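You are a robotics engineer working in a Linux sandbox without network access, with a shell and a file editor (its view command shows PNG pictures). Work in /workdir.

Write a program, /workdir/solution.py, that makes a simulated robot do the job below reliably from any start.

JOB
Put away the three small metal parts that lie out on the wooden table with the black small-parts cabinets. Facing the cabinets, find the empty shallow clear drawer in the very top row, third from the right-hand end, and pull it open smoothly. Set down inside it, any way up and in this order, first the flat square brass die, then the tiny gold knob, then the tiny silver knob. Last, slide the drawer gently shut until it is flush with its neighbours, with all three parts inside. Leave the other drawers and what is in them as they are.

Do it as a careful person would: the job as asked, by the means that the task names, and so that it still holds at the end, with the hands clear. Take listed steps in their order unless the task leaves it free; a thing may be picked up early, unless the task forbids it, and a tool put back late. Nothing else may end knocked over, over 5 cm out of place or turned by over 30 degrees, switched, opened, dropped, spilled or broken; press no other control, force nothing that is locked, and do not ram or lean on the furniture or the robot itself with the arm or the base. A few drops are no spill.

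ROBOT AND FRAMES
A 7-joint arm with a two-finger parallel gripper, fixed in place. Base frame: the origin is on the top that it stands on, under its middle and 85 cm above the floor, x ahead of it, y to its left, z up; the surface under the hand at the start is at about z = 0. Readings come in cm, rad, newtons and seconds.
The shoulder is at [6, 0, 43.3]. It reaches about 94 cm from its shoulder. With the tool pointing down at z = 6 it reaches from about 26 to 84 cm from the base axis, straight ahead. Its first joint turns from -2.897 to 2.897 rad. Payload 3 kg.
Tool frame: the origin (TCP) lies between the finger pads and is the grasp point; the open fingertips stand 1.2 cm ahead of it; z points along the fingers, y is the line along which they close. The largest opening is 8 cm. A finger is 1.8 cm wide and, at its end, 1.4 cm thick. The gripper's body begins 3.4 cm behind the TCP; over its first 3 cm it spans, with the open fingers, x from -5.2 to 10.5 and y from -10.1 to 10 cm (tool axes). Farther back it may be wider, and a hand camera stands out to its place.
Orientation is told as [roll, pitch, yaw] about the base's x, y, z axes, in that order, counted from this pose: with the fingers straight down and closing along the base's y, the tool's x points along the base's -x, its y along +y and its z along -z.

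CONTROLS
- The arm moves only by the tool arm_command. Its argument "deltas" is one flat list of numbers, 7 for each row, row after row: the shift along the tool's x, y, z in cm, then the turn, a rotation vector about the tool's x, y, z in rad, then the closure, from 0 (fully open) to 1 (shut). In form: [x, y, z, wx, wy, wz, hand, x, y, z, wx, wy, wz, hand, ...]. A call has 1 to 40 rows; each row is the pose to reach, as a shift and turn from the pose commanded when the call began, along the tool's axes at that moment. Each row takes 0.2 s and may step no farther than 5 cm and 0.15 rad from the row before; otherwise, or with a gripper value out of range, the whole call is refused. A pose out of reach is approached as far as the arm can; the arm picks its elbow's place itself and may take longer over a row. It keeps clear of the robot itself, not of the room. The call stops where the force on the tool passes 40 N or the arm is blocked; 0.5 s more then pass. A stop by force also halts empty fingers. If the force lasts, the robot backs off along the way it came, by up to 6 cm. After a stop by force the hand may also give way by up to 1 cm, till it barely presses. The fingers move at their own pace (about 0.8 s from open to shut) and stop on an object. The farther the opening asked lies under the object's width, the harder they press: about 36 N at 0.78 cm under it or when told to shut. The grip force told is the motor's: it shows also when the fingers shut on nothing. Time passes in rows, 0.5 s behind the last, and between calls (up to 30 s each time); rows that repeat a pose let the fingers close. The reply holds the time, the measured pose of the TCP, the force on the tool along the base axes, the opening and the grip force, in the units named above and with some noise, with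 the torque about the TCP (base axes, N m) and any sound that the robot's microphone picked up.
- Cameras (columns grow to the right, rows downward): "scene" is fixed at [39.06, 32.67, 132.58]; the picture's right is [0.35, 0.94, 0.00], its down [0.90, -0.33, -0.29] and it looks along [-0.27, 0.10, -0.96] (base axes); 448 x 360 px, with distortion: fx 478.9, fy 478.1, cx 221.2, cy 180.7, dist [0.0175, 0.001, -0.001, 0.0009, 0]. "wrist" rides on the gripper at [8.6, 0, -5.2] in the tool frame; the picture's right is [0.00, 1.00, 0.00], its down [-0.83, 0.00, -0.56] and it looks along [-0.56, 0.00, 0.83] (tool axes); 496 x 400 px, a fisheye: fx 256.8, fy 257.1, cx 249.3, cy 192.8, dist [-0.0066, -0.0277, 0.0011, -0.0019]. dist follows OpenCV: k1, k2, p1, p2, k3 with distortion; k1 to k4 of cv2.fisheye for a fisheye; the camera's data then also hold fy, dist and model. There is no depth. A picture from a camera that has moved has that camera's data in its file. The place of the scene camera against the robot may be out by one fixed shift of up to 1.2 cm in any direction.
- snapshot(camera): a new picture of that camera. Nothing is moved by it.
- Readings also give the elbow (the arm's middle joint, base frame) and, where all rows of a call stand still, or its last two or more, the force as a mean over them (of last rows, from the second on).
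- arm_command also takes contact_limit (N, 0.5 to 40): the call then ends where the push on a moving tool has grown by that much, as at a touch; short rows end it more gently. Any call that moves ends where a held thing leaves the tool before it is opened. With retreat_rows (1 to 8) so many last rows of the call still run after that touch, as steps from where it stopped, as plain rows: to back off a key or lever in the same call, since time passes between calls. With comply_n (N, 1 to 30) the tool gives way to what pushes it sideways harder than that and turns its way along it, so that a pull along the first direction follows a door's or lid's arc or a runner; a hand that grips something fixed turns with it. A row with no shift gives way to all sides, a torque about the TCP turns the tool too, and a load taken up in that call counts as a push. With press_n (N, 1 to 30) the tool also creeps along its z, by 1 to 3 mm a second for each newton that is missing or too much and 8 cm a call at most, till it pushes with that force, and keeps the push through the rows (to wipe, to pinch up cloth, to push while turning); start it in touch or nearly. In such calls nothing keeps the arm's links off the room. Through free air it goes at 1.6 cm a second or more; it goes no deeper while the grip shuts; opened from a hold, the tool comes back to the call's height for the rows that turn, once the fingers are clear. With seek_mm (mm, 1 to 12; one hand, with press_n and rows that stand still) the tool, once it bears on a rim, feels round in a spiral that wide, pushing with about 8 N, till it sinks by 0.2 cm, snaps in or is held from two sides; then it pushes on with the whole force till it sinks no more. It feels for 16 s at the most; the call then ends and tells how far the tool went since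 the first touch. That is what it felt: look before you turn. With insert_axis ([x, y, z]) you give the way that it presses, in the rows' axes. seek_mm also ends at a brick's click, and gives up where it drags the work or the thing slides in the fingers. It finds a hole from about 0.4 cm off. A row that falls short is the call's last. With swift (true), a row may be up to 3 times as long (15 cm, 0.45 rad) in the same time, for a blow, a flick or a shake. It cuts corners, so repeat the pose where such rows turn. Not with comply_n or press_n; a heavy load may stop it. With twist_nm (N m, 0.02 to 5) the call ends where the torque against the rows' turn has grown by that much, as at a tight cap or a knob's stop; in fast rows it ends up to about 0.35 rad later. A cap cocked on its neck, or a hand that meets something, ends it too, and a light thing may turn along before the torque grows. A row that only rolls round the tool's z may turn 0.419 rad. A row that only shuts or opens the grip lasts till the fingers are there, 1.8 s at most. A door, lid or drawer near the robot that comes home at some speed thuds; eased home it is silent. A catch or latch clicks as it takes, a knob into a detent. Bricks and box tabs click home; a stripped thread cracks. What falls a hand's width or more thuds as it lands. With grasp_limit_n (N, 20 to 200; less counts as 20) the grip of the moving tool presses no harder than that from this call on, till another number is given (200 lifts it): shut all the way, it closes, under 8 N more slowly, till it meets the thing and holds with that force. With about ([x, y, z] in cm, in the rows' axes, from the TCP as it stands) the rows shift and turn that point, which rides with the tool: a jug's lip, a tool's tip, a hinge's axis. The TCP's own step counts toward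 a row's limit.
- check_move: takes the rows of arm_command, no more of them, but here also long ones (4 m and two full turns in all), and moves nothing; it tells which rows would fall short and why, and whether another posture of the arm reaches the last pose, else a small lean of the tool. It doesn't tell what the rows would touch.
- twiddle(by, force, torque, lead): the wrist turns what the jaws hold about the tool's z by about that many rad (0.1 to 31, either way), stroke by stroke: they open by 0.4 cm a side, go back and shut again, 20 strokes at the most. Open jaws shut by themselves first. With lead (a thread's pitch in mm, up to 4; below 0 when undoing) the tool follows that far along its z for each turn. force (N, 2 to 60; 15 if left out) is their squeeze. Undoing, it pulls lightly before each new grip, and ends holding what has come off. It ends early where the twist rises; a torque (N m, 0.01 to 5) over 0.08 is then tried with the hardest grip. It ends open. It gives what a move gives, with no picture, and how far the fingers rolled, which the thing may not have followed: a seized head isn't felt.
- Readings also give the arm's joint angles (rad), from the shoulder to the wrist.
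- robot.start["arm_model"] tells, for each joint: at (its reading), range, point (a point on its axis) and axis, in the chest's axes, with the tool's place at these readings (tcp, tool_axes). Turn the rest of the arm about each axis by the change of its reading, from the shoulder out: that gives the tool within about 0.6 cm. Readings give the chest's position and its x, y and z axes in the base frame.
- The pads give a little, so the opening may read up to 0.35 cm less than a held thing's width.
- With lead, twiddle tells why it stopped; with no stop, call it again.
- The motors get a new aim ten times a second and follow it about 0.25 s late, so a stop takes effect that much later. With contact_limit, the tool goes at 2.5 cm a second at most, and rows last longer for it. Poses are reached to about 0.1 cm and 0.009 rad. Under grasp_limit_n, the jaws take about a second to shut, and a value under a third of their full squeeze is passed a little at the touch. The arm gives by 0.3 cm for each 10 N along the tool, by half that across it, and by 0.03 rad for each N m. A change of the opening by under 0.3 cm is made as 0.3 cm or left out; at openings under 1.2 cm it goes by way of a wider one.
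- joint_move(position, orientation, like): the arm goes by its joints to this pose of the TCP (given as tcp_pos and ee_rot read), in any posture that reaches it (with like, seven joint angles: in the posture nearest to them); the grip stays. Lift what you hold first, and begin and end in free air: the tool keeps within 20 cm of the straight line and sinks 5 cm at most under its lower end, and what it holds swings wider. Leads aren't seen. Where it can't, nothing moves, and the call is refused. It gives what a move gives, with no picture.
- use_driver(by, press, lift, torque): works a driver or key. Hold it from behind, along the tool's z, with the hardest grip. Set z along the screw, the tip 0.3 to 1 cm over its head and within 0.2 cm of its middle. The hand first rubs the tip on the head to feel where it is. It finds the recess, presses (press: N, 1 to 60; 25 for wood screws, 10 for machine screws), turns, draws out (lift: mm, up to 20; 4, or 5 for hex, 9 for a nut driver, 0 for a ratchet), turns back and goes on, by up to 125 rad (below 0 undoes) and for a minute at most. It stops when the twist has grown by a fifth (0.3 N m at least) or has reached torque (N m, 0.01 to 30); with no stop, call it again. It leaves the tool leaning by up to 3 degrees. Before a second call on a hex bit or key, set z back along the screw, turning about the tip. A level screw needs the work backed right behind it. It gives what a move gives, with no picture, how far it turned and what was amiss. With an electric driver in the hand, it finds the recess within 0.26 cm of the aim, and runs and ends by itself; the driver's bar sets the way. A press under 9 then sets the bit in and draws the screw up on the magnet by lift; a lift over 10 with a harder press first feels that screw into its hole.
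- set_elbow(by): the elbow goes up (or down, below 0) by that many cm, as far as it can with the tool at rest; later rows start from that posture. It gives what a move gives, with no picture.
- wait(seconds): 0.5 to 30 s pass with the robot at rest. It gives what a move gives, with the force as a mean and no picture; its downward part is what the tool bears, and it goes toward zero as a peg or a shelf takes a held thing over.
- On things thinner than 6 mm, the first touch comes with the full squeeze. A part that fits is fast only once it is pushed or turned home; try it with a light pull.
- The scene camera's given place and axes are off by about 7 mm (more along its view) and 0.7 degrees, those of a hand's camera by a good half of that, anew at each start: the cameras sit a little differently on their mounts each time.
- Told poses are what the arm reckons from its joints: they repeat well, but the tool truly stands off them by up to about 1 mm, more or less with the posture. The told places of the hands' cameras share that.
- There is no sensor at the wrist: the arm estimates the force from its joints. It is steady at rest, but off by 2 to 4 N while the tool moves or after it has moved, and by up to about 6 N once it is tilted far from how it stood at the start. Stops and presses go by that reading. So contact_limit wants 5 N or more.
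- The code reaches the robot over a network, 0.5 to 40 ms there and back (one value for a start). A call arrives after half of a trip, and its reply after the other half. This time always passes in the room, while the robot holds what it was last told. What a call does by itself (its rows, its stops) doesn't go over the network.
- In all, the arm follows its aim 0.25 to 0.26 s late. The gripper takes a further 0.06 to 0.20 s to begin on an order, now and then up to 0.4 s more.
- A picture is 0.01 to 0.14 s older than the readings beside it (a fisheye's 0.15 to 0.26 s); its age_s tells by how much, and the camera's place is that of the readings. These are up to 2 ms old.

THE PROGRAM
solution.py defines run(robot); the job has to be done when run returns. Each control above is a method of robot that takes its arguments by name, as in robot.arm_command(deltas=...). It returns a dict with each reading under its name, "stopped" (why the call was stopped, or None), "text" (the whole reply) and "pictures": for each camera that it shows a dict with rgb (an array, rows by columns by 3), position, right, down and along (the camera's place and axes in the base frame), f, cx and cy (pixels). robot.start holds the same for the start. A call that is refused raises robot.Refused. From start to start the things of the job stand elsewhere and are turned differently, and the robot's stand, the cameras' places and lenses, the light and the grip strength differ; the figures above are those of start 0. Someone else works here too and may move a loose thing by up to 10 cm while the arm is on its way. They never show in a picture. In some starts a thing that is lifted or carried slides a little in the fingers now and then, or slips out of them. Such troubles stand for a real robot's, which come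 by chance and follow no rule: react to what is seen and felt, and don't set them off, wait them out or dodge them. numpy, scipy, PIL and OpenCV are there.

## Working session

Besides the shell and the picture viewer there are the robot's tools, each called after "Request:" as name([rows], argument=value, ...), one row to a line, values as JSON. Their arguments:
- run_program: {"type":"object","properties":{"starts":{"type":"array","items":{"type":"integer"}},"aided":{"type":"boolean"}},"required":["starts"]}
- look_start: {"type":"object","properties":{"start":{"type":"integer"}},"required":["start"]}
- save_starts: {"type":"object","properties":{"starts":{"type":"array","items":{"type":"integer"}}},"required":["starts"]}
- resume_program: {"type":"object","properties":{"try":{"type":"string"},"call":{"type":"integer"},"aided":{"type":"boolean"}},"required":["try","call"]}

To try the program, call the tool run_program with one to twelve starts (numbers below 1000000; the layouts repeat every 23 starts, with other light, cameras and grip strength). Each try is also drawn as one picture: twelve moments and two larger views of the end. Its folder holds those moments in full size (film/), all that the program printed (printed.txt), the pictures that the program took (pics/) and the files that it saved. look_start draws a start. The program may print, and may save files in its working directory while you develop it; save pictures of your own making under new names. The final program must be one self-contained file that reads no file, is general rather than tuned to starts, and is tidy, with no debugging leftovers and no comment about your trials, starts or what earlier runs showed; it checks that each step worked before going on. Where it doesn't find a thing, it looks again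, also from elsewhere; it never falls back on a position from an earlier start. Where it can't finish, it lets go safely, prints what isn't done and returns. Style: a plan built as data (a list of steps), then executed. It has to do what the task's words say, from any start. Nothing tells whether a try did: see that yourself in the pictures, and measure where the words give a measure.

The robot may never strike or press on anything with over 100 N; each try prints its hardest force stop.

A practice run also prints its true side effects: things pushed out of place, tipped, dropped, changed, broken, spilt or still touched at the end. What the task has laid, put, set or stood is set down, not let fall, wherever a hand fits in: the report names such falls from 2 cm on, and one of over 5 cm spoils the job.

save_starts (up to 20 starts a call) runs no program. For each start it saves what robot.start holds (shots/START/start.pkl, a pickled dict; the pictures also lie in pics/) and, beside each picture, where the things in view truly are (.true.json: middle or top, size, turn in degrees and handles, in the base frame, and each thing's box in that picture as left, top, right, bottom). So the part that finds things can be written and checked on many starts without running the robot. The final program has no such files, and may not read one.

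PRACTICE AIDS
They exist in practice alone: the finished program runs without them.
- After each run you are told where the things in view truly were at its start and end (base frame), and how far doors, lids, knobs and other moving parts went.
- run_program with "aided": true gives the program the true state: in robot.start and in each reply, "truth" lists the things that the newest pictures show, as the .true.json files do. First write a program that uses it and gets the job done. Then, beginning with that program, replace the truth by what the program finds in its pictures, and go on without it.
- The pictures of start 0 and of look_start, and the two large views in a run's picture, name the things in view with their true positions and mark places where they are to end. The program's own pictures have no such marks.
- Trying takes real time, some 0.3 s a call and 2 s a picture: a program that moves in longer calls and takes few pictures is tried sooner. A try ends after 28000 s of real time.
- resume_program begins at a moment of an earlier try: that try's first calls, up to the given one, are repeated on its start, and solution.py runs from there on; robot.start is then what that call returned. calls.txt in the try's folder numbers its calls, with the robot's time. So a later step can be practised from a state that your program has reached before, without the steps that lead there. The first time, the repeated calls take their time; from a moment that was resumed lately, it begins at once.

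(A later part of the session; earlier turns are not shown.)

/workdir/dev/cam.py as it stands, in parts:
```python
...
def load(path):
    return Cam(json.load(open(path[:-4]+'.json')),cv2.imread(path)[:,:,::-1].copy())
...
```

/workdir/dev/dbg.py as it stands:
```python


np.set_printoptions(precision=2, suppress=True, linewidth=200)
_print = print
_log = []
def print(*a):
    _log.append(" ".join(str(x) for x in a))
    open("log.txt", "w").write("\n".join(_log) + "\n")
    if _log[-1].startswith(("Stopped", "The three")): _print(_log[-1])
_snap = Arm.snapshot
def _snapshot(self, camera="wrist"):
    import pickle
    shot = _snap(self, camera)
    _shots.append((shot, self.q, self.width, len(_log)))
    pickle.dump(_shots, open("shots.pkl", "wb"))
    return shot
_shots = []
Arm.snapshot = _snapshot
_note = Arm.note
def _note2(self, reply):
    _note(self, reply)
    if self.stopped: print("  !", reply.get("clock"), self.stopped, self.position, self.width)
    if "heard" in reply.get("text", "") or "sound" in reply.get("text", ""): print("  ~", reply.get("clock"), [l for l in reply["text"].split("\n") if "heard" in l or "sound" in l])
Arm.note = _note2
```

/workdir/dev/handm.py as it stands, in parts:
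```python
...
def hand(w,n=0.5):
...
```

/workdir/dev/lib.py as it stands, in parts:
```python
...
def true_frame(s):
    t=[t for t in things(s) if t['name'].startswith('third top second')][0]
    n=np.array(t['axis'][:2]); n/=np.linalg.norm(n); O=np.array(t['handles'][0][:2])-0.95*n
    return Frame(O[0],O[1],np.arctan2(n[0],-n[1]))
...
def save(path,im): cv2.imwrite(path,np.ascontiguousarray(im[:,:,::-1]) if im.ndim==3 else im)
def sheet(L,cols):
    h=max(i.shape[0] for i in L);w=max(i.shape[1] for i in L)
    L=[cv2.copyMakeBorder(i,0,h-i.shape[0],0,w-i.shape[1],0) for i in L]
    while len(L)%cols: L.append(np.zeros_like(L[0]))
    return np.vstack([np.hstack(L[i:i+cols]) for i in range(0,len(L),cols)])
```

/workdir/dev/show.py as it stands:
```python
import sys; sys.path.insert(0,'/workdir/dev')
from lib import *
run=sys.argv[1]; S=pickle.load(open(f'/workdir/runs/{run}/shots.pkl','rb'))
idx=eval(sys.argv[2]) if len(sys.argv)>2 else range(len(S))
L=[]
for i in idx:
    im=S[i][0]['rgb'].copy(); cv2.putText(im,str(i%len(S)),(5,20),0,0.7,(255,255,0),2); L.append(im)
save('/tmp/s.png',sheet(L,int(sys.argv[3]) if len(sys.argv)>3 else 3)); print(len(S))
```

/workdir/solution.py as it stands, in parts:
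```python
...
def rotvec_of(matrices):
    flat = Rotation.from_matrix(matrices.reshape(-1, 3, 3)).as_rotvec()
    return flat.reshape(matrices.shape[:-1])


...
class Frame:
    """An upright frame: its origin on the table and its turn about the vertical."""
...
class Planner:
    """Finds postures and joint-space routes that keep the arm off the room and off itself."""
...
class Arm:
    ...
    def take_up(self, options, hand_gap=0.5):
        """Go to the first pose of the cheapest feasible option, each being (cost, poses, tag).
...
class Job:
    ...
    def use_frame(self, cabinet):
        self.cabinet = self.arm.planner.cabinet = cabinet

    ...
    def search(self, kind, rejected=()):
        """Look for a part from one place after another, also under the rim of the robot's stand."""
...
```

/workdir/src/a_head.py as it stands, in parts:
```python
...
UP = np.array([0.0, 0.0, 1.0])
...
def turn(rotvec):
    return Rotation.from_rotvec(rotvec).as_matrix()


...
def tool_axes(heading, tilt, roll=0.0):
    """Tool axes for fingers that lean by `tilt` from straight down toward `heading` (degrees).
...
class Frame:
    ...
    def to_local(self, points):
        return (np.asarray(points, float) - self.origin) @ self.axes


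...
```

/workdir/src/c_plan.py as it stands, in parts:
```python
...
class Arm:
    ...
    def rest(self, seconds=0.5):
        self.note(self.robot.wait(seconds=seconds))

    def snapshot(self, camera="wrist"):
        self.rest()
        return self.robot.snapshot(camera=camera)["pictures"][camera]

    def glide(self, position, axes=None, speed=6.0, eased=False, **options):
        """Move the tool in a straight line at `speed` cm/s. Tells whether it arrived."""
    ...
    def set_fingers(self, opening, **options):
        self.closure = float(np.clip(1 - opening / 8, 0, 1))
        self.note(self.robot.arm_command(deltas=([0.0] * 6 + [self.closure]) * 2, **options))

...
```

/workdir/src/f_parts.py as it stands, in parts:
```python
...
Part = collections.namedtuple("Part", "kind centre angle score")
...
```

```bash
cd /workdir; cat > dev/log.sh <<'E'
#!/bin/bash
for d in "$@"; do echo "== $d"; sed -e 's/stopped in row [0-9]*: the force on the tool changed by as much as was asked; the commanded pose now lies on the row.s line, as far along as the tool got/TOUCH/g; s/np\.\(float\|int\)[0-9]*//g; s/Part(kind=//g; s/array//g; s/centre=//g; s/\([0-9]\.[0-9][0-9]\)[0-9]*/\1/g' /workdir/runs/$d/log.txt | grep -v "^  ! .*TOUCH" | cut -c1-260; done
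E
chmod +x dev/log.sh; dev/log.sh 015_start{0,1,9,12,18} | grep -v "^refit\|^seen"; python3 - <<'E'
import sys; sys.path.insert(0,'dev')
from lib import *
L=[]
for s in (0,1,9,12,18):
    S=pickle.load(open(f'runs/015_start{s}/shots.pkl','rb'))
    L.append(cv2.resize(S[-1][0]['rgb'][60:290,140:360],None,fx=1.3,fy=1.3))
save('/tmp/s.png',sheet(L,5))
E
```

```text
== 015_start0
feel -0.08 TOUCH [-0.4  1.   1.5]
tab 5.56 [ 7.36  3.81 -0.1 ] [ 0.22 -1.68 56.71]
pulled 5.56 [13.58  1.97  0.9 ] [  0.18 -13.98  56.71]
close Grasp(heading=(202), tilt=33) 'die', ([31.65, 20.29,  0.6 ]), angle=(22), score=(0.93))
grip 3.96 None [32.62 20.7   1.99] [32.66 20.7   1.95]
lift 3.96 None
carried 3.96 None
down [-1.03 -5.27 56.58] 3.96 None [0.1 0.  3. ]
close Grasp(heading=(-127.05), tilt=0) 'gold', ([25.56, 11.91,  1.45]), angle=None, score=(0.79))
grip 0.0 None [25.62 11.88  1.95] [25.56 11.91  1.95]
lift 3.81 None
close Grasp(heading=(-90.63), tilt=0) 'gold', ([27.47, 20.98,  1.45]), angle=None, score=(0.88))
grip 1.34 None [27.44 20.98  1.97] [27.47 20.98  1.95]
lift 1.34 None
carried 1.34 None
down [  0.04 -10.44  55.78] 1.34 None [ 0.1 -0.5  1.4]
close Grasp(heading=(-108.44), tilt=0) 'silver', ([40.93, 40.77,  1.45]), angle=None, score=(0.76))
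grip 1.34 None [40.89 40.71  1.92] [40.93 40.77  1.95]
lift 1.34 None
carried 1.34 None
down [-0.05 -8.38 55.82] 1.34 None [-0.4 -1.1 -0.2]
  ~ 193.4 ['heard: click']
feel -0.02 TOUCH [ 0.6 -0.3  0. ]
The three parts are in the drawer, and it is shut.
== 015_start1
feel -0.08 TOUCH [-0.1 -3.  -2.4]
tab 5.56 [ 8.34 -0.12 -2.5 ] [ 0.16 -1.72 56.87]
pulled 5.55 [13.23 -1.02 -0.9 ] [  0.19 -13.96  56.86]
close Grasp(heading=(93), tilt=33) 'die', ([ 18.86, -24.26,   0.6 ]), angle=(2), score=(0.91))
grip 3.96 None [ 18.9  -25.36   1.76] [ 18.9  -25.35   1.75]
lift 3.96 None
carried 3.96 None
down [-0.98 -5.31 56.4 ] 3.96 None [ 0.3  0.2 -1.1]
close Grasp(heading=(154.94), tilt=0) 'gold', ([ 31.37, -27.72,   1.45]), angle=None, score=(0.87))
grip 1.44 None [ 31.32 -27.7    1.89] [ 31.37 -27.72   1.95]
lift 1.44 None
carried 1.4 None
down [  0.01 -10.37  55.77] 1.4 None [ 1.  -1.6 -0.5]
close Grasp(heading=(94.63), tilt=33) 'silver', ([  7.56, -20.07,   1.45]), angle=None, score=(0.67))
grip 1.39 None [  7.65 -20.36   1.93] [  7.58 -20.34   1.87]
lift 1.39 None
carried 1.38 None
down [-0.01 -8.46 55.83] 1.38 None [ 0.6 -0.3 -0.3]
  ~ 173.2 ['heard: click']
feel -0.01 TOUCH [-0.9 -2.3 -2.1]
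The three parts are in the drawer, and it is shut.
== 015_start9
feel -0.26 TOUCH [0.4 0.7 2.5]
tab 5.57 [-2.76  1.34  3.3 ] [-0.08 -1.61 56.75]
pulled 5.57 [-5.09  0.98  2.2 ] [ -0.04 -13.92  56.72]
close Grasp(heading=(172), tilt=33) 'die', ([21.18, 33.28,  0.6 ]), angle=(82), score=(0.82))
grip 3.96 None [22.29 33.2   1.97] [22.26 33.13  1.95]
lift 3.96 None
carried 3.96 None
down [-0.88 -5.29 56.75] 3.96 TOUCH [ 0.5  0.2 -0.2]
close Grasp(heading=(-130.59), tilt=33) 'gold', ([22.44, 19.14,  1.45]), angle=None, score=(0.92))
grip 1.43 None [22.62 19.35  1.92] [22.62 19.35  1.87]
lift 1.43 None
carried 1.41 None
down [ -0.01 -10.35  55.79] 1.41 None [ 0.3 -1.4 -0.2]
close Grasp(heading=(-133.78), tilt=48) 'silver', ([20.24, 14.02,  1.45]), angle=None, score=(0.70))
grip 1.39 None [20.53 14.32  1.74] [20.5  14.29  1.78]
lift 1.39 None
carried 1.39 None
down [ 0.1  -8.36 56.78] 1.39 TOUCH [-1.1  0.8  2.6]
  ~ 172.1 ['heard: click']
feel -0.01 TOUCH [0.6 0.  2. ]
The three parts are in the drawer, and it is shut.
== 015_start12
feel 0.12 TOUCH [ 0.9 -0.2  1.5]
tab 5.54 [-2.69  3.01  1.8 ] [-0.06 -1.6  56.72]
pulled 5.54 [-2.39  4.11  3.2 ] [ -0.07 -13.91  56.74]
close Grasp(heading=(29), tilt=33) 'die', ([  9.08, -40.39,   0.6 ]), angle=(29), score=(0.88))
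grip 3.98 None [  8.16 -40.86   1.93] [  8.13 -40.91   1.95]
lift 3.98 None
carried 3.98 None
down [-0.95 -5.31 56.54] 3.98 None [1.9 1.4 3.8]
close Grasp(heading=(75.17), tilt=33) 'gold', ([  0.24, -21.85,   1.45]), angle=None, score=(0.92))
grip 1.36 None [  0.19 -22.07   1.79] [  0.17 -22.11   1.87]
lift 1.36 None
carried 1.36 None
down [  0.04 -10.39  55.77] 1.36 None [1.1 3.6 0.9]
close Grasp(heading=(260.30), tilt=0) 'silver', ([ 11.01, -22.11,   1.45]), angle=None, score=(0.75))
grip 1.39 None [ 11.03 -22.11   1.93] [ 11.01 -22.11   1.95]
lift 1.39 None
carried 1.39 None
down [-0.02 -8.41 55.77] 1.39 None [1.2 1.5 0.8]
  ~ 173.1 ['heard: click']
feel -3.69e-05 TOUCH [0.4 1.1 2. ]
The three parts are in the drawer, and it is shut.
== 015_start18
feel 0.17 TOUCH [-0.5 -3.2 -0.7]
tab 5.54 [-0.7 -1.6 -0.1] [-0.02 -1.64 56.92]
pulled 5.54 [ 1.7 -0.2 -0.2] [  0.   -14.01  56.91]
close Grasp(heading=(95), tilt=33) 'die', ([48.54, -8.54,  0.6 ]), angle=(5), score=(0.83))
grip 3.96 None [48.59 -9.59  1.74] [48.63 -9.63  1.75]
lift 3.96 None
carried 3.96 None
down [-1.02 -5.33 56.4 ] 3.96 None [-1.1  0.1 -1.9]
close Grasp(heading=(-147.38), tilt=0) 'gold', ([31.17,  4.44,  1.45]), angle=None, score=(0.84))
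grip 1.4 None [31.16  4.44  2.  ] [31.17  4.44  1.95]
lift 1.4 None
carried 1.4 None
down [ -0.04 -10.38  55.83] 1.4 None [-0.9  0.   0.1]
close Grasp(heading=(-158.61), tilt=18) 'silver', ([36.38, 12.11,  1.45]), angle=None, score=(0.57))
grip 1.4 None [36.55 12.14  1.97] [36.53 12.16  1.93]
lift 1.4 None
carried 1.4 None
down [-0.06 -8.41 55.96] 1.4 None [-1.6 -0.2  4. ]
  ~ 180.2 ['heard: click']
feel -0.00 TOUCH [-1.9 -3.2 -1.6]
The three parts are in the drawer, and it is shut.
```

View /tmp/s.png

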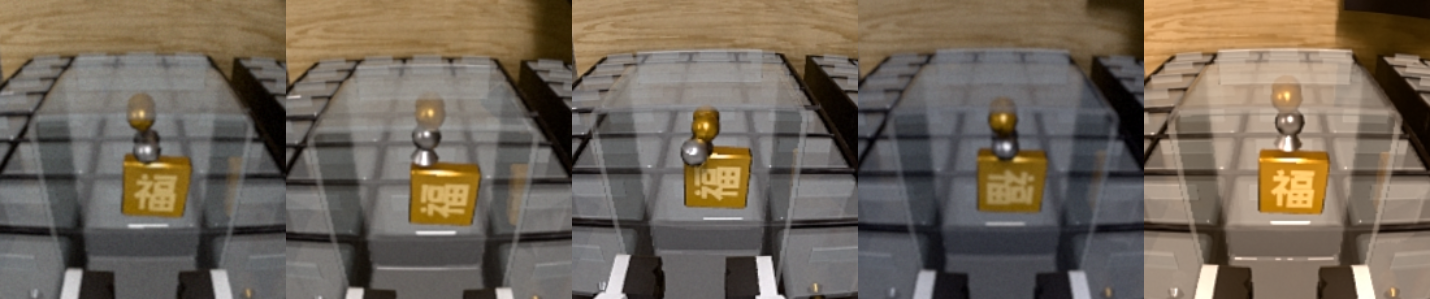

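```bash
cd /workdir; cat > /tmp/o1.py <<'E'
import sys; sys.path.insert(0,'/workdir/dev')
from lib import *
import handm
def pose(t,rho,psi):
    return tool_axes(180+psi,t)@turn([np.radians(rho),0,0])
H=handm.hand(8,0.3); P=np.vstack([H[k] for k in H]); lab=np.concatenate([[k]*len(H[k]) for k in H])
res=[]
for t in range(45,86,5):
  for rho in (0,10,15,20,25,30,35,40):
    for psi in (-10,-5,0,5,10):
      R=pose(t,rho,psi); W=P@R.T
      z=0.15-W[:,2].min(); low=lab[W[:,2].argmin()]
      y0=14
      band=(W[:,2]+z>6.85)&(W[:,2]+z<10.15)&(W[:,1]+y0<21.4)
      x=14.55-W[band,0].min(); lim=lab[band][W[band,0].argmin()]
      best=None
      for sg in (1,-1):
        g=np.array([(a,4*sg,b) for a in np.linspace(-.9,.9,19) for b in np.linspace(-.8,1.2,21)])@R.T+[x,y0,z]
        n=-sg*R[:,1]
        c=g+0.75*n
        ok=abs(c[:,2]-1.45)<0.06
        if ok.any() and n[0]>=-0.01:
            r=c[ok,0].min()
            if best is None or r<best[0]: best=(r,t,rho,psi,round(x,2),round(z,2),low,lim,n.round(2))
      if best: res.append(best)
res.sort(key=lambda r:r[0])
for r in res[:25]: print(r)
E
python3 /tmp/o1.py
```

```text
(np.float64(9.973124333469464), 55, 10, 0, np.float64(11.69), np.float64(2.09), np.str_('fp'), np.str_('body'), array([ 0.14, -0.98,  0.1 ]))
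(np.float64(9.978539427527284), 55, 0, 0, np.float64(11.19), np.float64(1.87), np.str_('box'), np.str_('body'), array([0., 1., 0.]))
(np.float64(10.100134486041641), 60, 20, -5, np.float64(11.65), np.float64(2.86), np.str_('box'), np.str_('body'), array([ 0.21, -0.96,  0.17]))
(np.float64(10.127535956337708), 60, 25, -5, np.float64(11.89), np.float64(3.0), np.str_('box'), np.str_('body'), array([ 0.29, -0.93,  0.21]))
(np.float64(10.21523016449677), 50, 0, 0, np.float64(11.65), np.float64(1.61), np.str_('fp'), np.str_('body'), array([0., 1., 0.]))
(np.float64(10.229761316255223), 60, 35, -10, np.float64(12.07), np.float64(3.31), np.str_('box'), np.str_('body'), array([ 0.35, -0.89,  0.29]))
(np.float64(10.237828592336568), 60, 30, -10, np.float64(11.93), np.float64(3.15), np.str_('box'), np.str_('body'), array([ 0.28, -0.93,  0.25]))
(np.float64(10.246215789041331), 55, 20, -5, np.float64(11.96), np.float64(2.57), np.str_('fp'), np.str_('body'), array([ 0.2 , -0.96,  0.2 ]))
(np.float64(10.253473785446152), 60, 15, -5, np.float64(11.58), np.float64(2.73), np.str_('box'), np.str_('body'), array([ 0.14, -0.98,  0.13]))
(np.float64(10.254112209893231), 60, 10, 0, np.float64(11.62), np.float64(2.62), np.str_('box'), np.str_('body'), array([ 0.15, -0.98,  0.09]))
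(np.float64(10.261099213944384), 55, 15, 0, np.float64(12.07), np.float64(2.34), np.str_('fp'), np.str_('body'), array([ 0.21, -0.97,  0.15]))
(np.float64(10.269252864616707), 55, 0, 5, np.float64(11.76), np.float64(1.87), np.str_('box'), np.str_('body'), array([ 0.09, -1.  , -0.  ]))
(np.float64(10.274532857055034), 60, 15, 0, np.float64(11.86), np.float64(2.73), np.str_('box'), np.str_('body'), array([ 0.22, -0.97,  0.13]))
(np.float64(10.276393774064497), 60, 25, -10, np.float64(11.8), np.float64(3.0), np.str_('box'), np.str_('body'), array([ 0.2 , -0.96,  0.21]))
(np.float64(10.278797332655621), 60, 30, -5, np.float64(12.19), np.float64(3.15), np.str_('box'), np.str_('body'), array([ 0.36, -0.9 ,  0.25]))
(np.float64(10.284492158306945), 55, 15, -5, np.float64(11.84), np.float64(2.34), np.str_('fp'), np.str_('body'), array([ 0.13, -0.98,  0.15]))
(np.float64(10.307972152631462), 60, 40, -10, np.float64(12.28), np.float64(3.49), np.str_('box'), np.str_('body'), array([ 0.42, -0.85,  0.32]))
(np.float64(10.326314918694912), 55, 10, 5, np.float64(12.3), np.float64(2.09), np.str_('fp'), np.str_('body'), array([ 0.23, -0.97,  0.1 ]))
(np.float64(10.353833744029995), 60, 20, 0, np.float64(12.14), np.float64(2.86), np.str_('box'), np.str_('body'), array([ 0.3 , -0.94,  0.17]))
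(np.float64(10.366001141645977), 55, 25, -5, np.float64(12.22), np.float64(2.8), np.str_('fp'), np.str_('body'), array([ 0.27, -0.93,  0.24]))
(np.float64(10.378482710195883), 60, 0, 0, np.float64(11.22), np.float64(2.45), np.str_('box'), np.str_('body'), array([0., 1., 0.]))
(np.float64(10.424422850782049), 60, 35, -5, np.float64(12.46), np.float64(3.31), np.str_('box'), np.str_('body'), array([ 0.42, -0.86,  0.29]))
(np.float64(10.441255060146919), 55, 10, -5, np.float64(11.89), np.float64(2.09), np.str_('fp'), np.str_('body'), array([ 0.06, -0.99,  0.1 ]))
(np.float64(10.456211321126073), 60, 0, 5, np.float64(11.58), np.float64(2.45), np.str_('box'), np.str_('body'), array([ 0.09, -1.  , -0.  ]))
(np.float64(10.475224889342192), 55, 20, 0, np.float64(12.42), np.float64(2.57), np.str_('fp'), np.str_('body'), array([ 0.28, -0.94,  0.2 ]))
```

```bash
cd /workdir; python3 - <<'E'
import sys; sys.path.insert(0,'dev')
from lib import *
for s in range(23):
    try:
        F=true_frame(s); print(s,F.pose[:2],round(F.heading),F.to_local([0,0,0]))
    except Exception as e: print(s,'?')
E
cat dev/e7.py | head -60; cat dev/base.py | head -70; grep -h "would" runs/0*/printed.txt | head -5 | cut -c1-600
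```

```text
0 [12.73 58.17] 45 [-50.13 -32.13   0.  ]
1 [44.07  1.37] -45 [-30.19 -32.13   0.  ]
2 [30.2  32.15] 0 [-30.2  -32.15   0.  ]
3 [40.2  32.15] 0 [-40.2  -32.15   0.  ]
4 [-1.47 44.07] 45 [-30.12 -32.2    0.  ]
5 [50.2  32.15] 0 [-50.2  -32.15   0.  ]
6 [30.2  32.15] 0 [-30.2  -32.15   0.  ]
7 [30.2  32.15] 0 [-30.2  -32.15   0.  ]
8 [ 5.63 51.17] 45 [-40.16 -32.2    0.  ]
9 [12.73 58.17] 45 [-50.13 -32.13   0.  ]
10 [12.73 58.17] 45 [-50.13 -32.13   0.  ]
11 [ 5.63 51.17] 45 [-40.16 -32.2    0.  ]
12 [ 32.15 -30.1 ] -90 [-30.1  -32.15   0.  ]
13 [ 32.15 -30.1 ] -90 [-30.1  -32.15   0.  ]
14 [40.2  32.15] 0 [-40.2  -32.15   0.  ]
15 [ 2.13 47.57] 45 [-35.14 -32.13   0.  ]
16 [12.73 58.17] 45 [-50.13 -32.13   0.  ]
17 [50.2  32.15] 0 [-50.2  -32.15   0.  ]
18 [25.1  32.15] 0 [-25.1  -32.15   0.  ]
19 [30.2  32.15] 0 [-30.2  -32.15   0.  ]
20 [30.2  32.15] 0 [-30.2  -32.15   0.  ]
21 [ 5.63 51.17] 45 [-40.16 -32.2    0.  ]
22 [35.2  32.15] 0 [-35.2  -32.15   0.  ]
def run(robot):
    a=Arm(robot)
    H=np.array([40.2,31.2,56.5]); n=np.array([0,-1.,0]); up=np.array([0,0,1.]); rt=np.array([1.,0,0]); O=np.array([40.2,32.15,0])
    def tilt(d): d=np.radians(d); return frame(-n*np.cos(d)-up*np.sin(d),up*np.cos(d)-n*np.sin(d))
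    def jm(p,R,seed=None):
        q,ok=ik(np.array(p,float),R,a.r['joint angles'] if seed is None else seed); a.jm(p,R,q[0])
    def probe(name,p,v,g=None,L=3):
        a.go(p,g=g,hold=3); r=a.go(a.p+np.array(v)*L,step=L/39,contact_limit=5); print('PROBE',name,np.round(r['tcp_pos']-O,2),r['ft_force'],r['ft_torque'],bool(r['stopped']),[t['now'] for t in robot.snapshot(camera='wrist')['truth'] if t['name']=='third top second small parts cabinet drawer'] if 0 else ''); a.go(p)
    a.go(H+n*14,tilt(30)); a.go(H+n*5,tilt(15))
    probe('front',O+n*3.2+up*54.6,-n,g=1)
    probe('tab',O+n*4.2+up*56.7,-n,g=1)
    a.go(g=0,hold=4)
    a.go(H+n*0.7,step=1); a.go(g=1,hold=5,grasp_limit_n=40)
    a.go(a.p+n*11.5,step=0.6); r=a.go(a.p+n*2,step=0.06,contact_limit=5); print('PROBE end',r['tcp_pos']-H-n*0.7,r['ft_force'])
    a.go(g=0,hold=4); a.go(a.p+n*3); a.go(a.p+up*10)
    a.go(O+n*7+up*66,frame(-up,-rt),g=1)
    probe('top',O-n*3+up*63,-up,g=1); a.go(O+n*7+up*66)
    probe('along w4',O+n*6.5+up*58,-up,g=0.5)
    probe('along w4 side',O+n*6.5+up*57.5,rt,g=0.5,L=4)
    a.go(O+n*7+up*66); a.go(R=frame(-up,n))
    probe('across w1.6',O+n*8+up*58,-up,g=0.8,L=3.9)
    probe('across w1.6 side',O+n*8+up*56.3,rt,g=0.8,L=2)
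    probe('across w1.6 side',O+n*8+up*56.3,-rt,g=0.8,L=2)
    a.go(O+n*8+up*62)
    probe('across w4',O+n*8+up*60,-up,g=0.5,L=3.9)
    a.go(O+n*7+up*66)
import numpy as np, cv2, pickle, time
from scipy.spatial.transform import Rotation as Rot
R0=np.diag([-1.,1.,-1.])
def unit(v):
    v=np.asarray(v,float); return v/np.linalg.norm(v)
def rot_of(r): return Rot.from_euler('xyz',r['ee_rot']).as_matrix()@R0
def rpy_of(R): return Rot.from_matrix(R@R0.T).as_euler('xyz')
def frame(z,x):
    z=unit(z); x=np.asarray(x,float); x=unit(x-z*(x@z)); return np.column_stack([x,np.cross(z,x),z])
class Arm:
    def __init__(s,robot):
        s.robot=robot; s.r=robot.start; s.p=np.array(s.r['tcp_pos']); s.R=rot_of(s.r); s.g=1-s.r['width']/8
        s.g=min(max(s.g,0),1)
    def go(s,p=None,R=None,g=None,step=3.0,turn=0.12,hold=0,**kw):
        p=s.p if p is None else np.array(p,float); R=s.R if R is None else R; g=s.g if g is None else g
        d=s.R.T@(p-s.p); w=Rot.from_matrix(s.R.T@R).as_rotvec()
        n=int(max(1,np.ceil(np.linalg.norm(d)/step),np.ceil(np.linalg.norm(w)/turn)))
        rows=[]
        for i in list(range(1,n+1))+[n]*hold: rows+=list(d*i/n)+list(w*i/n)+[g]
        s.r=s.robot.arm_command(deltas=[float(x) for x in rows],**kw); s.g=g
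        s.p,s.R=p,R
        err=np.linalg.norm(np.array(s.r['tcp_pos'])-p)
        if s.r['stopped'] or err>0.5:
            print('STOP',s.r['stopped'],err); s.p=np.array(s.r['tcp_pos']); s.R=rot_of(s.r)
        print('go',np.round(p,2),s.r['tcp_pos'],s.r['ee_rot'],'F',s.r['ft_force'],'w',s.r['width'],s.r['finger_force'],s.r['joint angles'],s.r['clock'],list(s.r['pictures']))
        return s.r
    def jm(s,p,R,like=None):
        kw={} if like is None else {'like':[float(x) for x in like]}
        s.r=s.robot.joint_move(position=[float(x) for x in p],orientation=[float(x) for x in rpy_of(R)],**kw)
        s.p=np.array(s.r['tcp_pos']); s.R=rot_of(s.r)
        print('jm',np.round(p,2),s.r['stopped'],s.r['tcp_pos'],s.r['ee_rot'],s.r['joint angles'],s.r['clock'])
        return s.r
CHECK [10.5, 10.7, 2.0] would fall short: row 22, 23 (row 22: the arm would meet the robot's body; short by 0.6 cm and 0.0 rad; no clear posture reaches the last pose from here; it does with the tool turned by [-0.105, 0.192, 0.157] rad about the base axes)
CHECK [12, 4.2, 2.0] would fall short: row 16, 17, 18, 19, 20, 21, 22, 23, 24, 25 (row 16: the arm would meet the robot's body; short by 0.4 cm and 0.0 rad; no clear posture reaches the last pose from here)
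CHECK [10.5, -8.1, 2.0] would fall short: row 10, 11, 12, 13, 14 (row 10: the arm would meet the robot's body; short by 0.4 cm and 0.0 rad; no clear posture reaches the last pose from here)
```

```bash
cd /workdir; cat > dev/x.sh <<'E'
#!/bin/bash
cd /workdir
( cat src/*.py; cat dev/dbg.py; cat dev/xbase.py; cat $1 ) > solution.py
python3 -m py_compile solution.py
E
chmod +x dev/x.sh
cat > dev/xbase.py <<'E'


def xjob(robot, frame=(30.2, 32.15, 0)):
    job = Job(robot)
    job.arm.planner = Planner(Frame(*frame))
    job.use_frame(Frame(*frame))
    job.arm.planner.margin = 2.5
    return job, job.arm
def skewed(t, rho=0, psi=0):
    return tool_axes(180 + psi, t) @ turn([np.radians(rho), 0, 0])
def limit(arm, p0, R, d, n=39):
    """first row that falls short when going from p0 along d"""
    import re
    rv = rotvec_of(arm.axes.T @ R)
    rows = [np.r_[(p0 + d * i - arm.position) @ arm.axes, rv, arm.closure] for i in range(n)]
    text = arm.robot.check_move(deltas=np.ravel(rows).tolist())["text"]
    m = re.search(r"fall short: row (\d+)", text)
    if not m: return None, text
    k = int(m.group(1)) - 1
    s = re.search(r"\(row \d+: (.*?); short by ([\d.]+)", text)
    return p0 + d * k, s.groups() if s else text
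E
cat > /tmp/e.py <<'E'
def run(robot):
    job, arm = xjob(robot)
    for y in (10.7, 4.2, -8.0):
        print(arm.take_up([(0, [(np.array([24, y, 6.0]), skewed(55)), (np.array([17, y, 2.0]), skewed(55))], None)]) is not None, arm.q)
        for t, z in ((45, 1.8), (55, 2.0), (58, 2.3), (67, 3.4)):
            for rho, psi in ((0, 0), (20, 0), (-20, 0), (0, 10), (0, -10), (0, 30), (0, -30)):
                p, why = limit(arm, np.array([19, y, z]), skewed(t, rho, psi), np.array([-0.25, 0, 0]))
                print("L", y, t, z, rho, psi, None if p is None else p[0], why if p is not None else "")
E
dev/x.sh /tmp/e.py
```

```text
(no output)
```

Request:
run_program(starts=[7], aided=true)

```text
start 7: the program ran to its end; ended at 10 s after 91 calls; force stops 0; side effects: none; picture: runs/016_start7/film.png
truly, at the start (base frame, cm): third top second small parts cabinet drawer middle [30.2, 39.5, 54.9], slid to 0.0 (shut 0.0, open 12.5); brass die middle [37.0, 8.9, 0.6], turned 156.0 degrees; lid knob middle [11.1, -8.1, 1.1], turned 27.0 degrees; lid knob middle [16.1, 4.2, 1.1], turned 61.0 degrees; third top left small parts cabinet drawer middle [20.5, 39.5, 54.9], slid to 0.0 (shut 0.0, open 12.5); fourth top right small parts cabinet drawer middle [4.6, 39.5, 54.9], slid to 0.0 (shut 0.0, open 12.5); third second left small parts cabinet drawer middle [20.5, 39.5, 47.6], slid to 0.0 (shut 0.0, open 12.5); third top third small parts cabinet drawer middle [39.9, 39.5, 54.9], slid to 0.0 (shut 0.0, open 12.5); fourth top third small parts cabinet drawer middle [-5.1, 39.5, 54.9], slid to 0.0 (shut 0.0, open 12.5); third second second small parts cabinet drawer middle [30.2, 39.5, 47.6], slid to 0.0 (shut 0.0, open 12.5); fourth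 second right small parts cabinet drawer middle [4.6, 39.5, 47.6], slid to 0.0 (shut 0.0, open 12.5); third third left small parts cabinet drawer middle [20.5, 39.5, 40.3], slid to 0.0 (shut 0.0, open 12.5); third second third small parts cabinet drawer middle [39.9, 39.5, 47.6], slid to 0.0 (shut 0.0, open 12.5); fourth second third small parts cabinet drawer middle [-5.1, 39.5, 47.6], slid to 0.0 (shut 0.0, open 12.5); third third second small parts cabinet drawer middle [30.2, 39.5, 40.3], slid to 0.0 (shut 0.0, open 12.5); fourth third right small parts cabinet drawer middle [4.6, 39.5, 40.3], slid to 0.0 (shut 0.0, open 12.5)
truly, at the end (base frame, cm): third top second small parts cabinet drawer middle [30.2, 39.5, 54.9], slid to 0.0 (shut 0.0, open 12.5); brass die middle [37.0, 8.9, 0.6], turned 156.0 degrees; lid knob middle [11.1, -8.1, 1.1], turned 27.0 degrees; lid knob middle [16.1, 4.2, 1.1], turned 61.0 degrees; store table spares drawer middle [12.0, 3.8, -12.7], slid to 0.0 (shut 0.0, open 32.0); satin lining middle [51.7, 0.6, 0.1], its own corners [[59.1, 7.5, 0.1], [45.3, 7.8, 0.1], [44.5, -5.9, 0.1], [58.3, -6.2, 0.2]], 100% lying open
truly, parts that move: third top second small parts cabinet drawer slides from 0 (shut) to 125 (open) mm: 0 at the start, 0 to 0 on the way, 0 at the end; third top left small parts cabinet drawer slides from 0 (shut) to 125 (open) mm: 0 at the start, 0 to 0 on the way, 0 at the end; fourth top right small parts cabinet drawer slides from 0 (shut) to 125 (open) mm: 0 at the start, 0 to 0 on the way, 0 at the end; third second left small parts cabinet drawer slides from 0 (shut) to 125 (open) mm: 0 at the start, 0 to 0 on the way, 0 at the end; third top third small parts cabinet drawer slides from 0 (shut) to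 125 (open) mm: 0 at the start, 0 to 0 on the way, 0 at the end; fourth top third small parts cabinet drawer slides from 0 (shut) to 125 (open) mm: 0 at the start, 0 to 0 on the way, 0 at the end; third second second small parts cabinet drawer slides from 0 (shut) to 125 (open) mm: 0 at the start, 0 to 0 on the way, 0 at the end; fourth second right small parts cabinet drawer slides from 0 (shut) to 125 (open) mm: 0 at the start, 0 to 0 on the way, 0 at the end
```

```bash
cd /workdir; cat runs/016_start7/log.txt | sed "s/the arm would meet the robot's body/body/"
```

```text
True [ 0.58  0.65 -0.18  2.54  0.52  0.97 -0.14]
L 10.7 45 1.8 0 0 12.0 ("body", '0.5')
L 10.7 45 1.8 20 0 12.0 ("body", '0.4')
L 10.7 45 1.8 -20 0 15.75 ("body", '0.4')
L 10.7 45 1.8 0 10 13.5 ("body", '0.4')
L 10.7 45 1.8 0 -10 13.75 ("body", '0.4')
L 10.7 45 1.8 0 30 17.0 ("body", '0.3')
L 10.7 45 1.8 0 -30 17.0 ("body", '0.5')
L 10.7 55 2.0 0 0 11.0 ("body", '0.4')
L 10.7 55 2.0 20 0 10.75 ("body", '0.5')
L 10.7 55 2.0 -20 0 14.0 ("body", '0.3')
L 10.7 55 2.0 0 10 12.25 ("body", '0.5')
L 10.7 55 2.0 0 -10 12.75 ("body", '0.4')
L 10.7 55 2.0 0 30 15.75 ("body", '0.5')
L 10.7 55 2.0 0 -30 16.25 ("body", '0.3')
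L 10.7 58 2.3 0 0 11.0 ("body", '0.3')
L 10.7 58 2.3 20 0 10.75 ("body", '0.4')
L 10.7 58 2.3 -20 0 13.5 ("body", '0.3')
L 10.7 58 2.3 0 10 12.25 ("body", '0.4')
L 10.7 58 2.3 0 -10 12.5 ("body", '0.5')
L 10.7 58 2.3 0 30 15.75 ("body", '0.4')
L 10.7 58 2.3 0 -30 16.0 ("body", '0.5')
L 10.7 67 3.4 0 0 11.25 ("body", '0.3')
L 10.7 67 3.4 20 0 11.25 ("body", '0.3')
L 10.7 67 3.4 -20 0 12.25 ("body", '0.5')
L 10.7 67 3.4 0 10 12.5 ("body", '0.4')
L 10.7 67 3.4 0 -10 12.75 ("body", '0.4')
L 10.7 67 3.4 0 30 16.0 ("body", '0.3')
L 10.7 67 3.4 0 -30 16.25 ("body", '0.3')
True [ 0.55  0.67 -0.29  2.58  0.45  0.95 -0.24]
L 4.2 45 1.8 0 0 18.0 ("body", '0.4')
L 4.2 45 1.8 20 0 17.0 ("body", '0.4')
L 4.2 45 1.8 -20 0 18.75 ("body", '0.4')
L 4.2 45 1.8 0 10 17.75 ("body", '0.5')
L 4.2 45 1.8 0 -10 18.0 ("body", '0.4')
L 4.2 45 1.8 0 30 18.0 ("body", '0.4')
L 4.2 45 1.8 0 -30 17.75 ("body", '0.3')
L 4.2 55 2.0 0 0 16.0 ("body", '0.4')
L 4.2 55 2.0 20 0 15.25 ("body", '0.3')
L 4.2 55 2.0 -20 0 16.75 ("body", '0.4')
L 4.2 55 2.0 0 10 15.75 ("body", '0.5')
L 4.2 55 2.0 0 -10 16.25 ("body", '0.3')
L 4.2 55 2.0 0 30 16.0 ("body", '0.3')
L 4.2 55 2.0 0 -30 16.25 ("body", '0.5')
L 4.2 58 2.3 0 0 15.5 ("body", '0.5')
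L 4.2 58 2.3 20 0 14.75 ("body", '0.5')
L 4.2 58 2.3 -20 0 16.25 ("body", '0.5')
L 4.2 58 2.3 0 10 15.25 ("body", '0.5')
L 4.2 58 2.3 0 -10 15.75 ("body", '0.4')
L 4.2 58 2.3 0 30 16.0 ("body", '0.3')
L 4.2 58 2.3 0 -30 16.0 ("body", '0.5')
L 4.2 67 3.4 0 0 14.25 ("body", '0.5')
L 4.2 67 3.4 20 0 13.5 ("body", '0.5')
L 4.2 67 3.4 -20 0 15.25 ("body", '0.3')
L 4.2 67 3.4 0 10 14.0 ("body", '0.5')
L 4.2 67 3.4 0 -10 14.5 ("body", '0.5')
L 4.2 67 3.4 0 30 16.0 ("body", '0.5')
L 4.2 67 3.4 0 -30 16.25 ("body", '0.4')
True [ 0.43  0.74 -0.48  2.58  0.3   0.9  -0.43]
L -8.0 45 1.8 0 0 14.75 ("body", '0.3')
L -8.0 45 1.8 20 0 17.25 ("body", '0.3')
L -8.0 45 1.8 -20 0 12.0 ("body", '0.5')
L -8.0 45 1.8 0 10 14.0 ("body", '0.5')
L -8.0 45 1.8 0 -10 15.0 ("body", '0.4')
L -8.0 45 1.8 0 30 17.0 ("body", '0.4')
L -8.0 45 1.8 0 -30 15.0 ("body", '0.4')
L -8.0 55 2.0 0 0 12.5 ("body", '0.5')
L -8.0 55 2.0 20 0 15.25 ("body", '0.4')
L -8.0 55 2.0 -20 0 11.0 ("body", '0.4')
L -8.0 55 2.0 0 10 12.75 ("body", '0.3')
L -8.0 55 2.0 0 -10 12.5 ("body", '0.5')
L -8.0 55 2.0 0 30 16.0 ("body", '0.4')
L -8.0 55 2.0 0 -30 13.25 ("body", '0.4')
L -8.0 58 2.3 0 0 12.0 ("body", '0.5')
L -8.0 58 2.3 20 0 14.75 ("body", '0.3')
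L -8.0 58 2.3 -20 0 11.0 ("body", '0.3')
L -8.0 58 2.3 0 10 12.5 ("body", '0.5')
L -8.0 58 2.3 0 -10 12.0 ("body", '0.4')
L -8.0 58 2.3 0 30 16.0 ("body", '0.3')
L -8.0 58 2.3 0 -30 13.25 ("body", '0.4')
L -8.0 67 3.4 0 0 12.25 ("body", '0.4')
L -8.0 67 3.4 20 0 13.75 ("body", '0.3')
L -8.0 67 3.4 -20 0 11.5 ("body", '0.5')
L -8.0 67 3.4 0 10 13.0 ("body", '0.5')
L -8.0 67 3.4 0 -10 12.0 ("body", '0.5')
L -8.0 67 3.4 0 30 16.25 ("body", '0.3')
L -8.0 67 3.4 0 -30 13.5 ("body", '0.5')
```

```bash
cd /workdir; cat >> dev/xbase.py <<'E'
def truth(arm, name=None):
    arm.rest()
    r = arm.robot.snapshot(camera="wrist")
    _shots.append((r["pictures"]["wrist"], arm.q, arm.width, len(_log)))
    import pickle; pickle.dump(_shots, open("shots.pkl", "wb"))
    T = r["truth"]["things"] if isinstance(r["truth"], dict) else r["truth"]
    T = [t for t in T if t["name"] in ("brass die", "lid knob")]
    for t in T: print("   T", t)
    return T
E
cat > /tmp/e.py <<'E'
def run(robot):
    job, arm = xjob(robot)
    arm.set_fingers(8)
    die = np.array([29.4, -2.2, 0.6]); head = 44 + 90
    R = tool_axes(head, 55); ahead = turn(np.radians(head) * UP)[:, 0]
    p = np.r_[(die - 2.0 * ahead)[:2], 2.0]
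    print(arm.take_up([(0, [(p - 7 * R[:, 2] + 2 * UP, R), (p, R)], None)]) is not None)
    T = truth(arm)
    arm.closure = 1 - 6.2 / 8
    arm.glide(p - 3 * R[:, 2], R)
    arm.glide(p, R, speed=2, contact_limit=8)
    arm.set_fingers(0, grasp_limit_n=200)
    print("grip", arm.position, arm.width)
    arm.glide(p + 8 * UP, R)
    truth(arm)
    print(arm.take_up([(0, [(np.array([26, 10.5, 8.0]), skewed(67)), (np.array([20, 10.5, 3.6]), skewed(67))], None)]) is not None, arm.q)
    arm.glide(np.array([26, 10.5, 3.8]))
    truth(arm)
    for t in (60, 63, 65, 67, 70, 73):
        for z in (3.0, 3.3, 3.6, 3.9):
            q, why = limit(arm, np.array([14, 10.5, z]), skewed(t), np.array([-0.1, 0, 0]))
            print("L", t, z, q, why)
E
dev/x.sh /tmp/e.py
```

```text
(no output)
```

Request:
run_program(starts=[43], aided=true)

```text
start 43: the program ran to its end; ended at 19 s after 40 calls; force stops 0; side effects: brass die is still touched; picture: runs/017_start43/film.png
truly, at the start (base frame, cm): third top second small parts cabinet drawer middle [30.2, 39.5, 54.9], slid to 0.0 (shut 0.0, open 12.5); brass die middle [29.4, -2.2, 0.6], turned 44.0 degrees; lid knob middle [54.1, 11.9, 1.1], turned 64.0 degrees; third top third small parts cabinet drawer middle [39.9, 39.5, 54.9], slid to 0.0 (shut 0.0, open 12.5); third top left small parts cabinet drawer middle [20.5, 39.5, 54.9], slid to 0.0 (shut 0.0, open 12.5); third top right small parts cabinet drawer middle [49.6, 39.5, 54.9], slid to 0.0 (shut 0.0, open 12.5); third second second small parts cabinet drawer middle [30.2, 39.5, 47.6], slid to 0.0 (shut 0.0, open 12.5); third second third small parts cabinet drawer middle [39.9, 39.5, 47.6], slid to 0.0 (shut 0.0, open 12.5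); third second left small parts cabinet drawer middle [20.5, 39.5, 47.6], slid to 0.0 (shut 0.0, open 12.5); fourth top right small parts cabinet drawer middle [4.6, 39.5, 54.9], slid to 0.0 (shut 0.0, open 12.5); third second right small parts cabinet drawer middle [49.6, 39.5, 47.6], slid to 0.0 (shut 0.0, open 12.5); third third second small parts cabinet drawer middle [30.2, 39.5, 40.3], slid to 0.0 (shut 0.0, open 12.5); third third third small parts cabinet drawer middle [39.9, 39.5, 40.3], slid to 0.0 (shut 0.0, open 12.5); third third left small parts cabinet drawer middle [20.5, 39.5, 40.3], slid to 0.0 (shut 0.0, open 12.5); fourth second right small parts cabinet drawer middle [4.6, 39.5, 47.6], slid to 0.0 (shut 0.0, open 12.5); third third right small parts cabinet drawer middle [49.6, 39.5, 40.3], slid to 0.0 (shut 0.0, open 12.5)
truly, at the end (base frame, cm): third top second small parts cabinet drawer middle [30.2, 39.5, 54.9], slid to 0.0 (shut 0.0, open 12.5); brass die middle [23.7, 10.4, 2.9], turned 90.0 degrees; lid knob middle [8.4, 10.0, 1.1], turned 174.0 degrees; store table spares drawer middle [12.0, 3.8, -12.7], slid to 0.0 (shut 0.0, open 32.0); satin lining middle [51.7, 0.6, 0.1], its own corners [[59.1, 7.5, 0.1], [45.3, 7.8, 0.1], [44.5, -5.9, 0.1], [58.3, -6.2, 0.2]], 100% lying open; box hinge leaf middle [20.5, 39.0, 1.2], turned to 0.0 degrees (shut 0.0, open 150.0); bottom second small parts cabinet drawer middle [30.2, 39.5, 2.9], slid to 0.0 (shut 0.0, open 12.5); bottom left small parts cabinet drawer middle [20.5, 39.5, 2.9], slid to 0.0 (shut 0.0, open 12.5); box hinge middle [20.5, 40.1, 1.5], turned 180.0 degrees; third second small parts cabinet drawer middle [30.2, 39.5, 10.2], slid to 0.0 (shut 0.0, open 12.5); third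 left small parts cabinet drawer middle [20.5, 39.5, 10.2], slid to 0.0 (shut 0.0, open 12.5); second second small parts cabinet drawer middle [30.2, 39.5, 17.5], slid to 0.0 (shut 0.0, open 12.5); second left small parts cabinet drawer middle [20.5, 39.5, 17.5], slid to 0.0 (shut 0.0, open 12.5); second bottom right small parts cabinet drawer middle [4.6, 39.5, 2.9], slid to 0.0 (shut 0.0, open 12.5); top second small parts cabinet drawer middle [30.2, 39.5, 24.8], slid to 0.0 (shut 0.0, open 12.5); top left small parts cabinet drawer middle [20.5, 39.5, 24.8], slid to 0.0 (shut 0.0, open 12.5)
truly, parts that move: third top second small parts cabinet drawer slides from 0 (shut) to 125 (open) mm: 0 at the start, 0 to 0 on the way, 0 at the end; third top third small parts cabinet drawer slides from 0 (shut) to 125 (open) mm: 0 at the start, 0 to 0 on the way, 0 at the end; third top left small parts cabinet drawer slides from 0 (shut) to 125 (open) mm: 0 at the start, 0 to 0 on the way, 0 at the end; third top right small parts cabinet drawer slides from 0 (shut) to 125 (open) mm: 0 at the start, 0 to 0 on the way, 0 at the end; third second second small parts cabinet drawer slides from 0 (shut) to 125 (open) mm: 0 at the start, 0 to 0 on the way, 0 at the end; third second third small parts cabinet drawer slides from 0 (shut) to 125 (open) mm: 0 at the start, 0 to 0 on the way, 0 at the end; third second left small parts cabinet drawer slides from 0 (shut) to 125 (open) mm: 0 at the start, 0 to 0 on the way, 0 at the end; fourth top right small parts cabinet drawer slides from 0 (shut) to 125 (open) mm: 0 at the start, 0 to 0 on the way, 0 at the end
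```

```bash
cd /workdir; cat runs/017_start43/log.txt | sed "s/the arm would meet the robot's body/body/"; grep -v check_move runs/017_start43/calls.txt | tail -4; python3 dev/show.py 017_start43
```

```text
True
   T {'name': 'brass die', 'centre': [29.4, -2.2, 0.6], 'size': [4.0, 4.0, 1.2], 'yaw': 44.0, 'tilt': 0, 'foot_top_z': [0.0, 1.2]}
   T {'name': 'lid knob', 'centre': [8.4, 10.0, 1.1], 'size': [1.6, 1.5, 2.2], 'yaw': 174.0, 'tilt': 0, 'foot_top_z': [0.0, 2.2]}
   T {'name': 'lid knob', 'centre': [54.1, 11.9, 1.1], 'size': [1.6, 1.5, 2.2], 'yaw': 64.0, 'tilt': 0, 'foot_top_z': [0.0, 2.2]}
grip [30.81 -3.66  1.96] 3.98
   T {'name': 'brass die', 'centre': [29.3, -2.1, 8.6], 'size': [4.0, 4.0, 1.2], 'yaw': 45.0, 'tilt': 1, 'foot_top_z': [8.0, 9.3]}
   T {'name': 'lid knob', 'centre': [8.4, 10.0, 1.1], 'size': [1.6, 1.5, 2.2], 'yaw': 174.0, 'tilt': 0, 'foot_top_z': [0.0, 2.2]}
   T {'name': 'lid knob', 'centre': [54.1, 11.9, 1.1], 'size': [1.6, 1.5, 2.2], 'yaw': 64.0, 'tilt': 0, 'foot_top_z': [0.0, 2.2]}
True [ 0.35  0.7  -0.05  2.38  0.32  1.23 -0.02]
   T {'name': 'brass die', 'centre': [23.7, 10.4, 2.9], 'size': [4.0, 4.0, 1.2], 'yaw': 90.0, 'tilt': 12, 'foot_top_z': [1.9, 3.9]}
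   T {'name': 'lid knob', 'centre': [8.4, 10.0, 1.1], 'size': [1.6, 1.5, 2.2], 'yaw': 174.0, 'tilt': 0, 'foot_top_z': [0.0, 2.2]}
   T {'name': 'lid knob', 'centre': [54.1, 11.9, 1.1], 'size': [1.6, 1.5, 2.2], 'yaw': 64.0, 'tilt': 0, 'foot_top_z': [0.0, 2.2]}
L 60 3.0 [11.7 10.5  3. ] ("body", '0.3')
L 60 3.3 [12.  10.5  3.3] ("body", '0.3')
L 60 3.6 [12.2 10.5  3.6] ("body", '0.3')
L 60 3.9 [12.3 10.5  3.9] ("body", '0.3')
L 63 3.0 [11.3 10.5  3. ] ("body", '0.4')
L 63 3.3 [11.7 10.5  3.3] ("body", '0.3')
L 63 3.6 [12.  10.5  3.6] ("body", '0.3')
L 63 3.9 [12.1 10.5  3.9] ("body", '0.3')
L 65 3.0 [11.  10.5  3. ] ("body", '0.4')
L 65 3.3 [11.4 10.5  3.3] ("body", '0.4')
L 65 3.6 [11.8 10.5  3.6] ("body", '0.4')
L 65 3.9 [11.9 10.5  3.9] ("body", '0.4')
L 67 3.0 [10.7 10.5  3. ] ("body", '0.4')
L 67 3.3 [11.2 10.5  3.3] ("body", '0.4')
L 67 3.6 [11.6 10.5  3.6] ("body", '0.3')
L 67 3.9 [11.8 10.5  3.9] ("body", '0.4')
L 70 3.0 [10.2 10.5  3. ] ("body", '0.3')
L 70 3.3 [10.7 10.5  3.3] ("body", '0.4')
L 70 3.6 [11.2 10.5  3.6] ("body", '0.4')
L 70 3.9 [11.6 10.5  3.9] ("body", '0.3')
L 73 3.0 None every row is in reach
L 73 3.3 [10.2 10.5  3.3] ("body", '0.3')
L 73 3.6 [10.8 10.5  3.6] ("body", '0.3')
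L 73 3.9 [11.3 10.5  3.9] ("body", '0.4')
13 15.8 s joint_move
14 17.1 s arm_command
15 18.2 s wait
16 18.2 s snapshot
3
```

View /tmp/s.png

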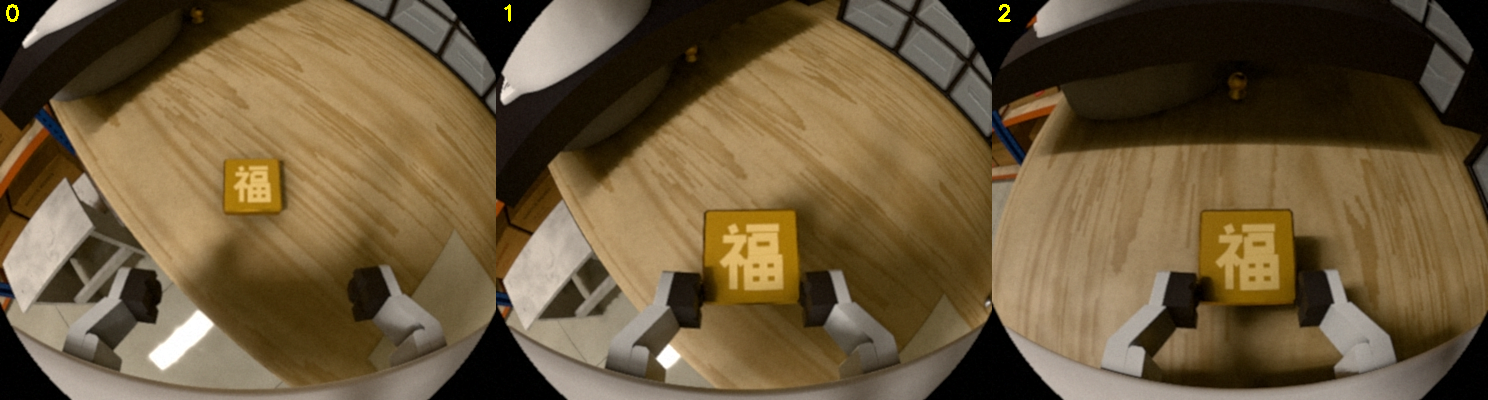

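```bash
cd /workdir; cat > /tmp/e.py <<'E'
def run(robot):
    job, arm = xjob(robot)
    arm.closure = 1
    t = 67; a = np.radians(t - 55); n = np.array([np.sin(a), 0, np.cos(a)]); out = np.array([np.cos(a), 0, -np.sin(a)])
    ball = np.array([8.4, 10.0, 1.45]); R = skewed(t)
    def at(x, gap):
        return np.array([x, 10.2, 1.45 + (2.75 + gap - (x - 8.4) * n[0]) / n[2]])
    arm.glide(at(12.3, 0.35) + [4, 0, 0], R)
    print(arm.glide(at(12.3, 0.35), R, speed=2), arm.position, arm.force); arm.rest(); print(arm.force)
    for gap in (0.1, 0, -0.1):
        print(gap, arm.glide(at(12.0, gap), R, speed=0.5), arm.position - at(12.0, gap)); arm.rest(); print(arm.force)
    for k in range(6):
        arm.glide(arm.position + [0.5, 0, 0], R, speed=1); arm.rest(); print(arm.position, arm.force)
    arm.glide(arm.position + [2, 0, 0.5], R, speed=2)
    arm.glide(np.array([24, 10.5, 3.9]))
    truth(arm)
E
dev/x.sh /tmp/e.py
```

```text
(no output)
```

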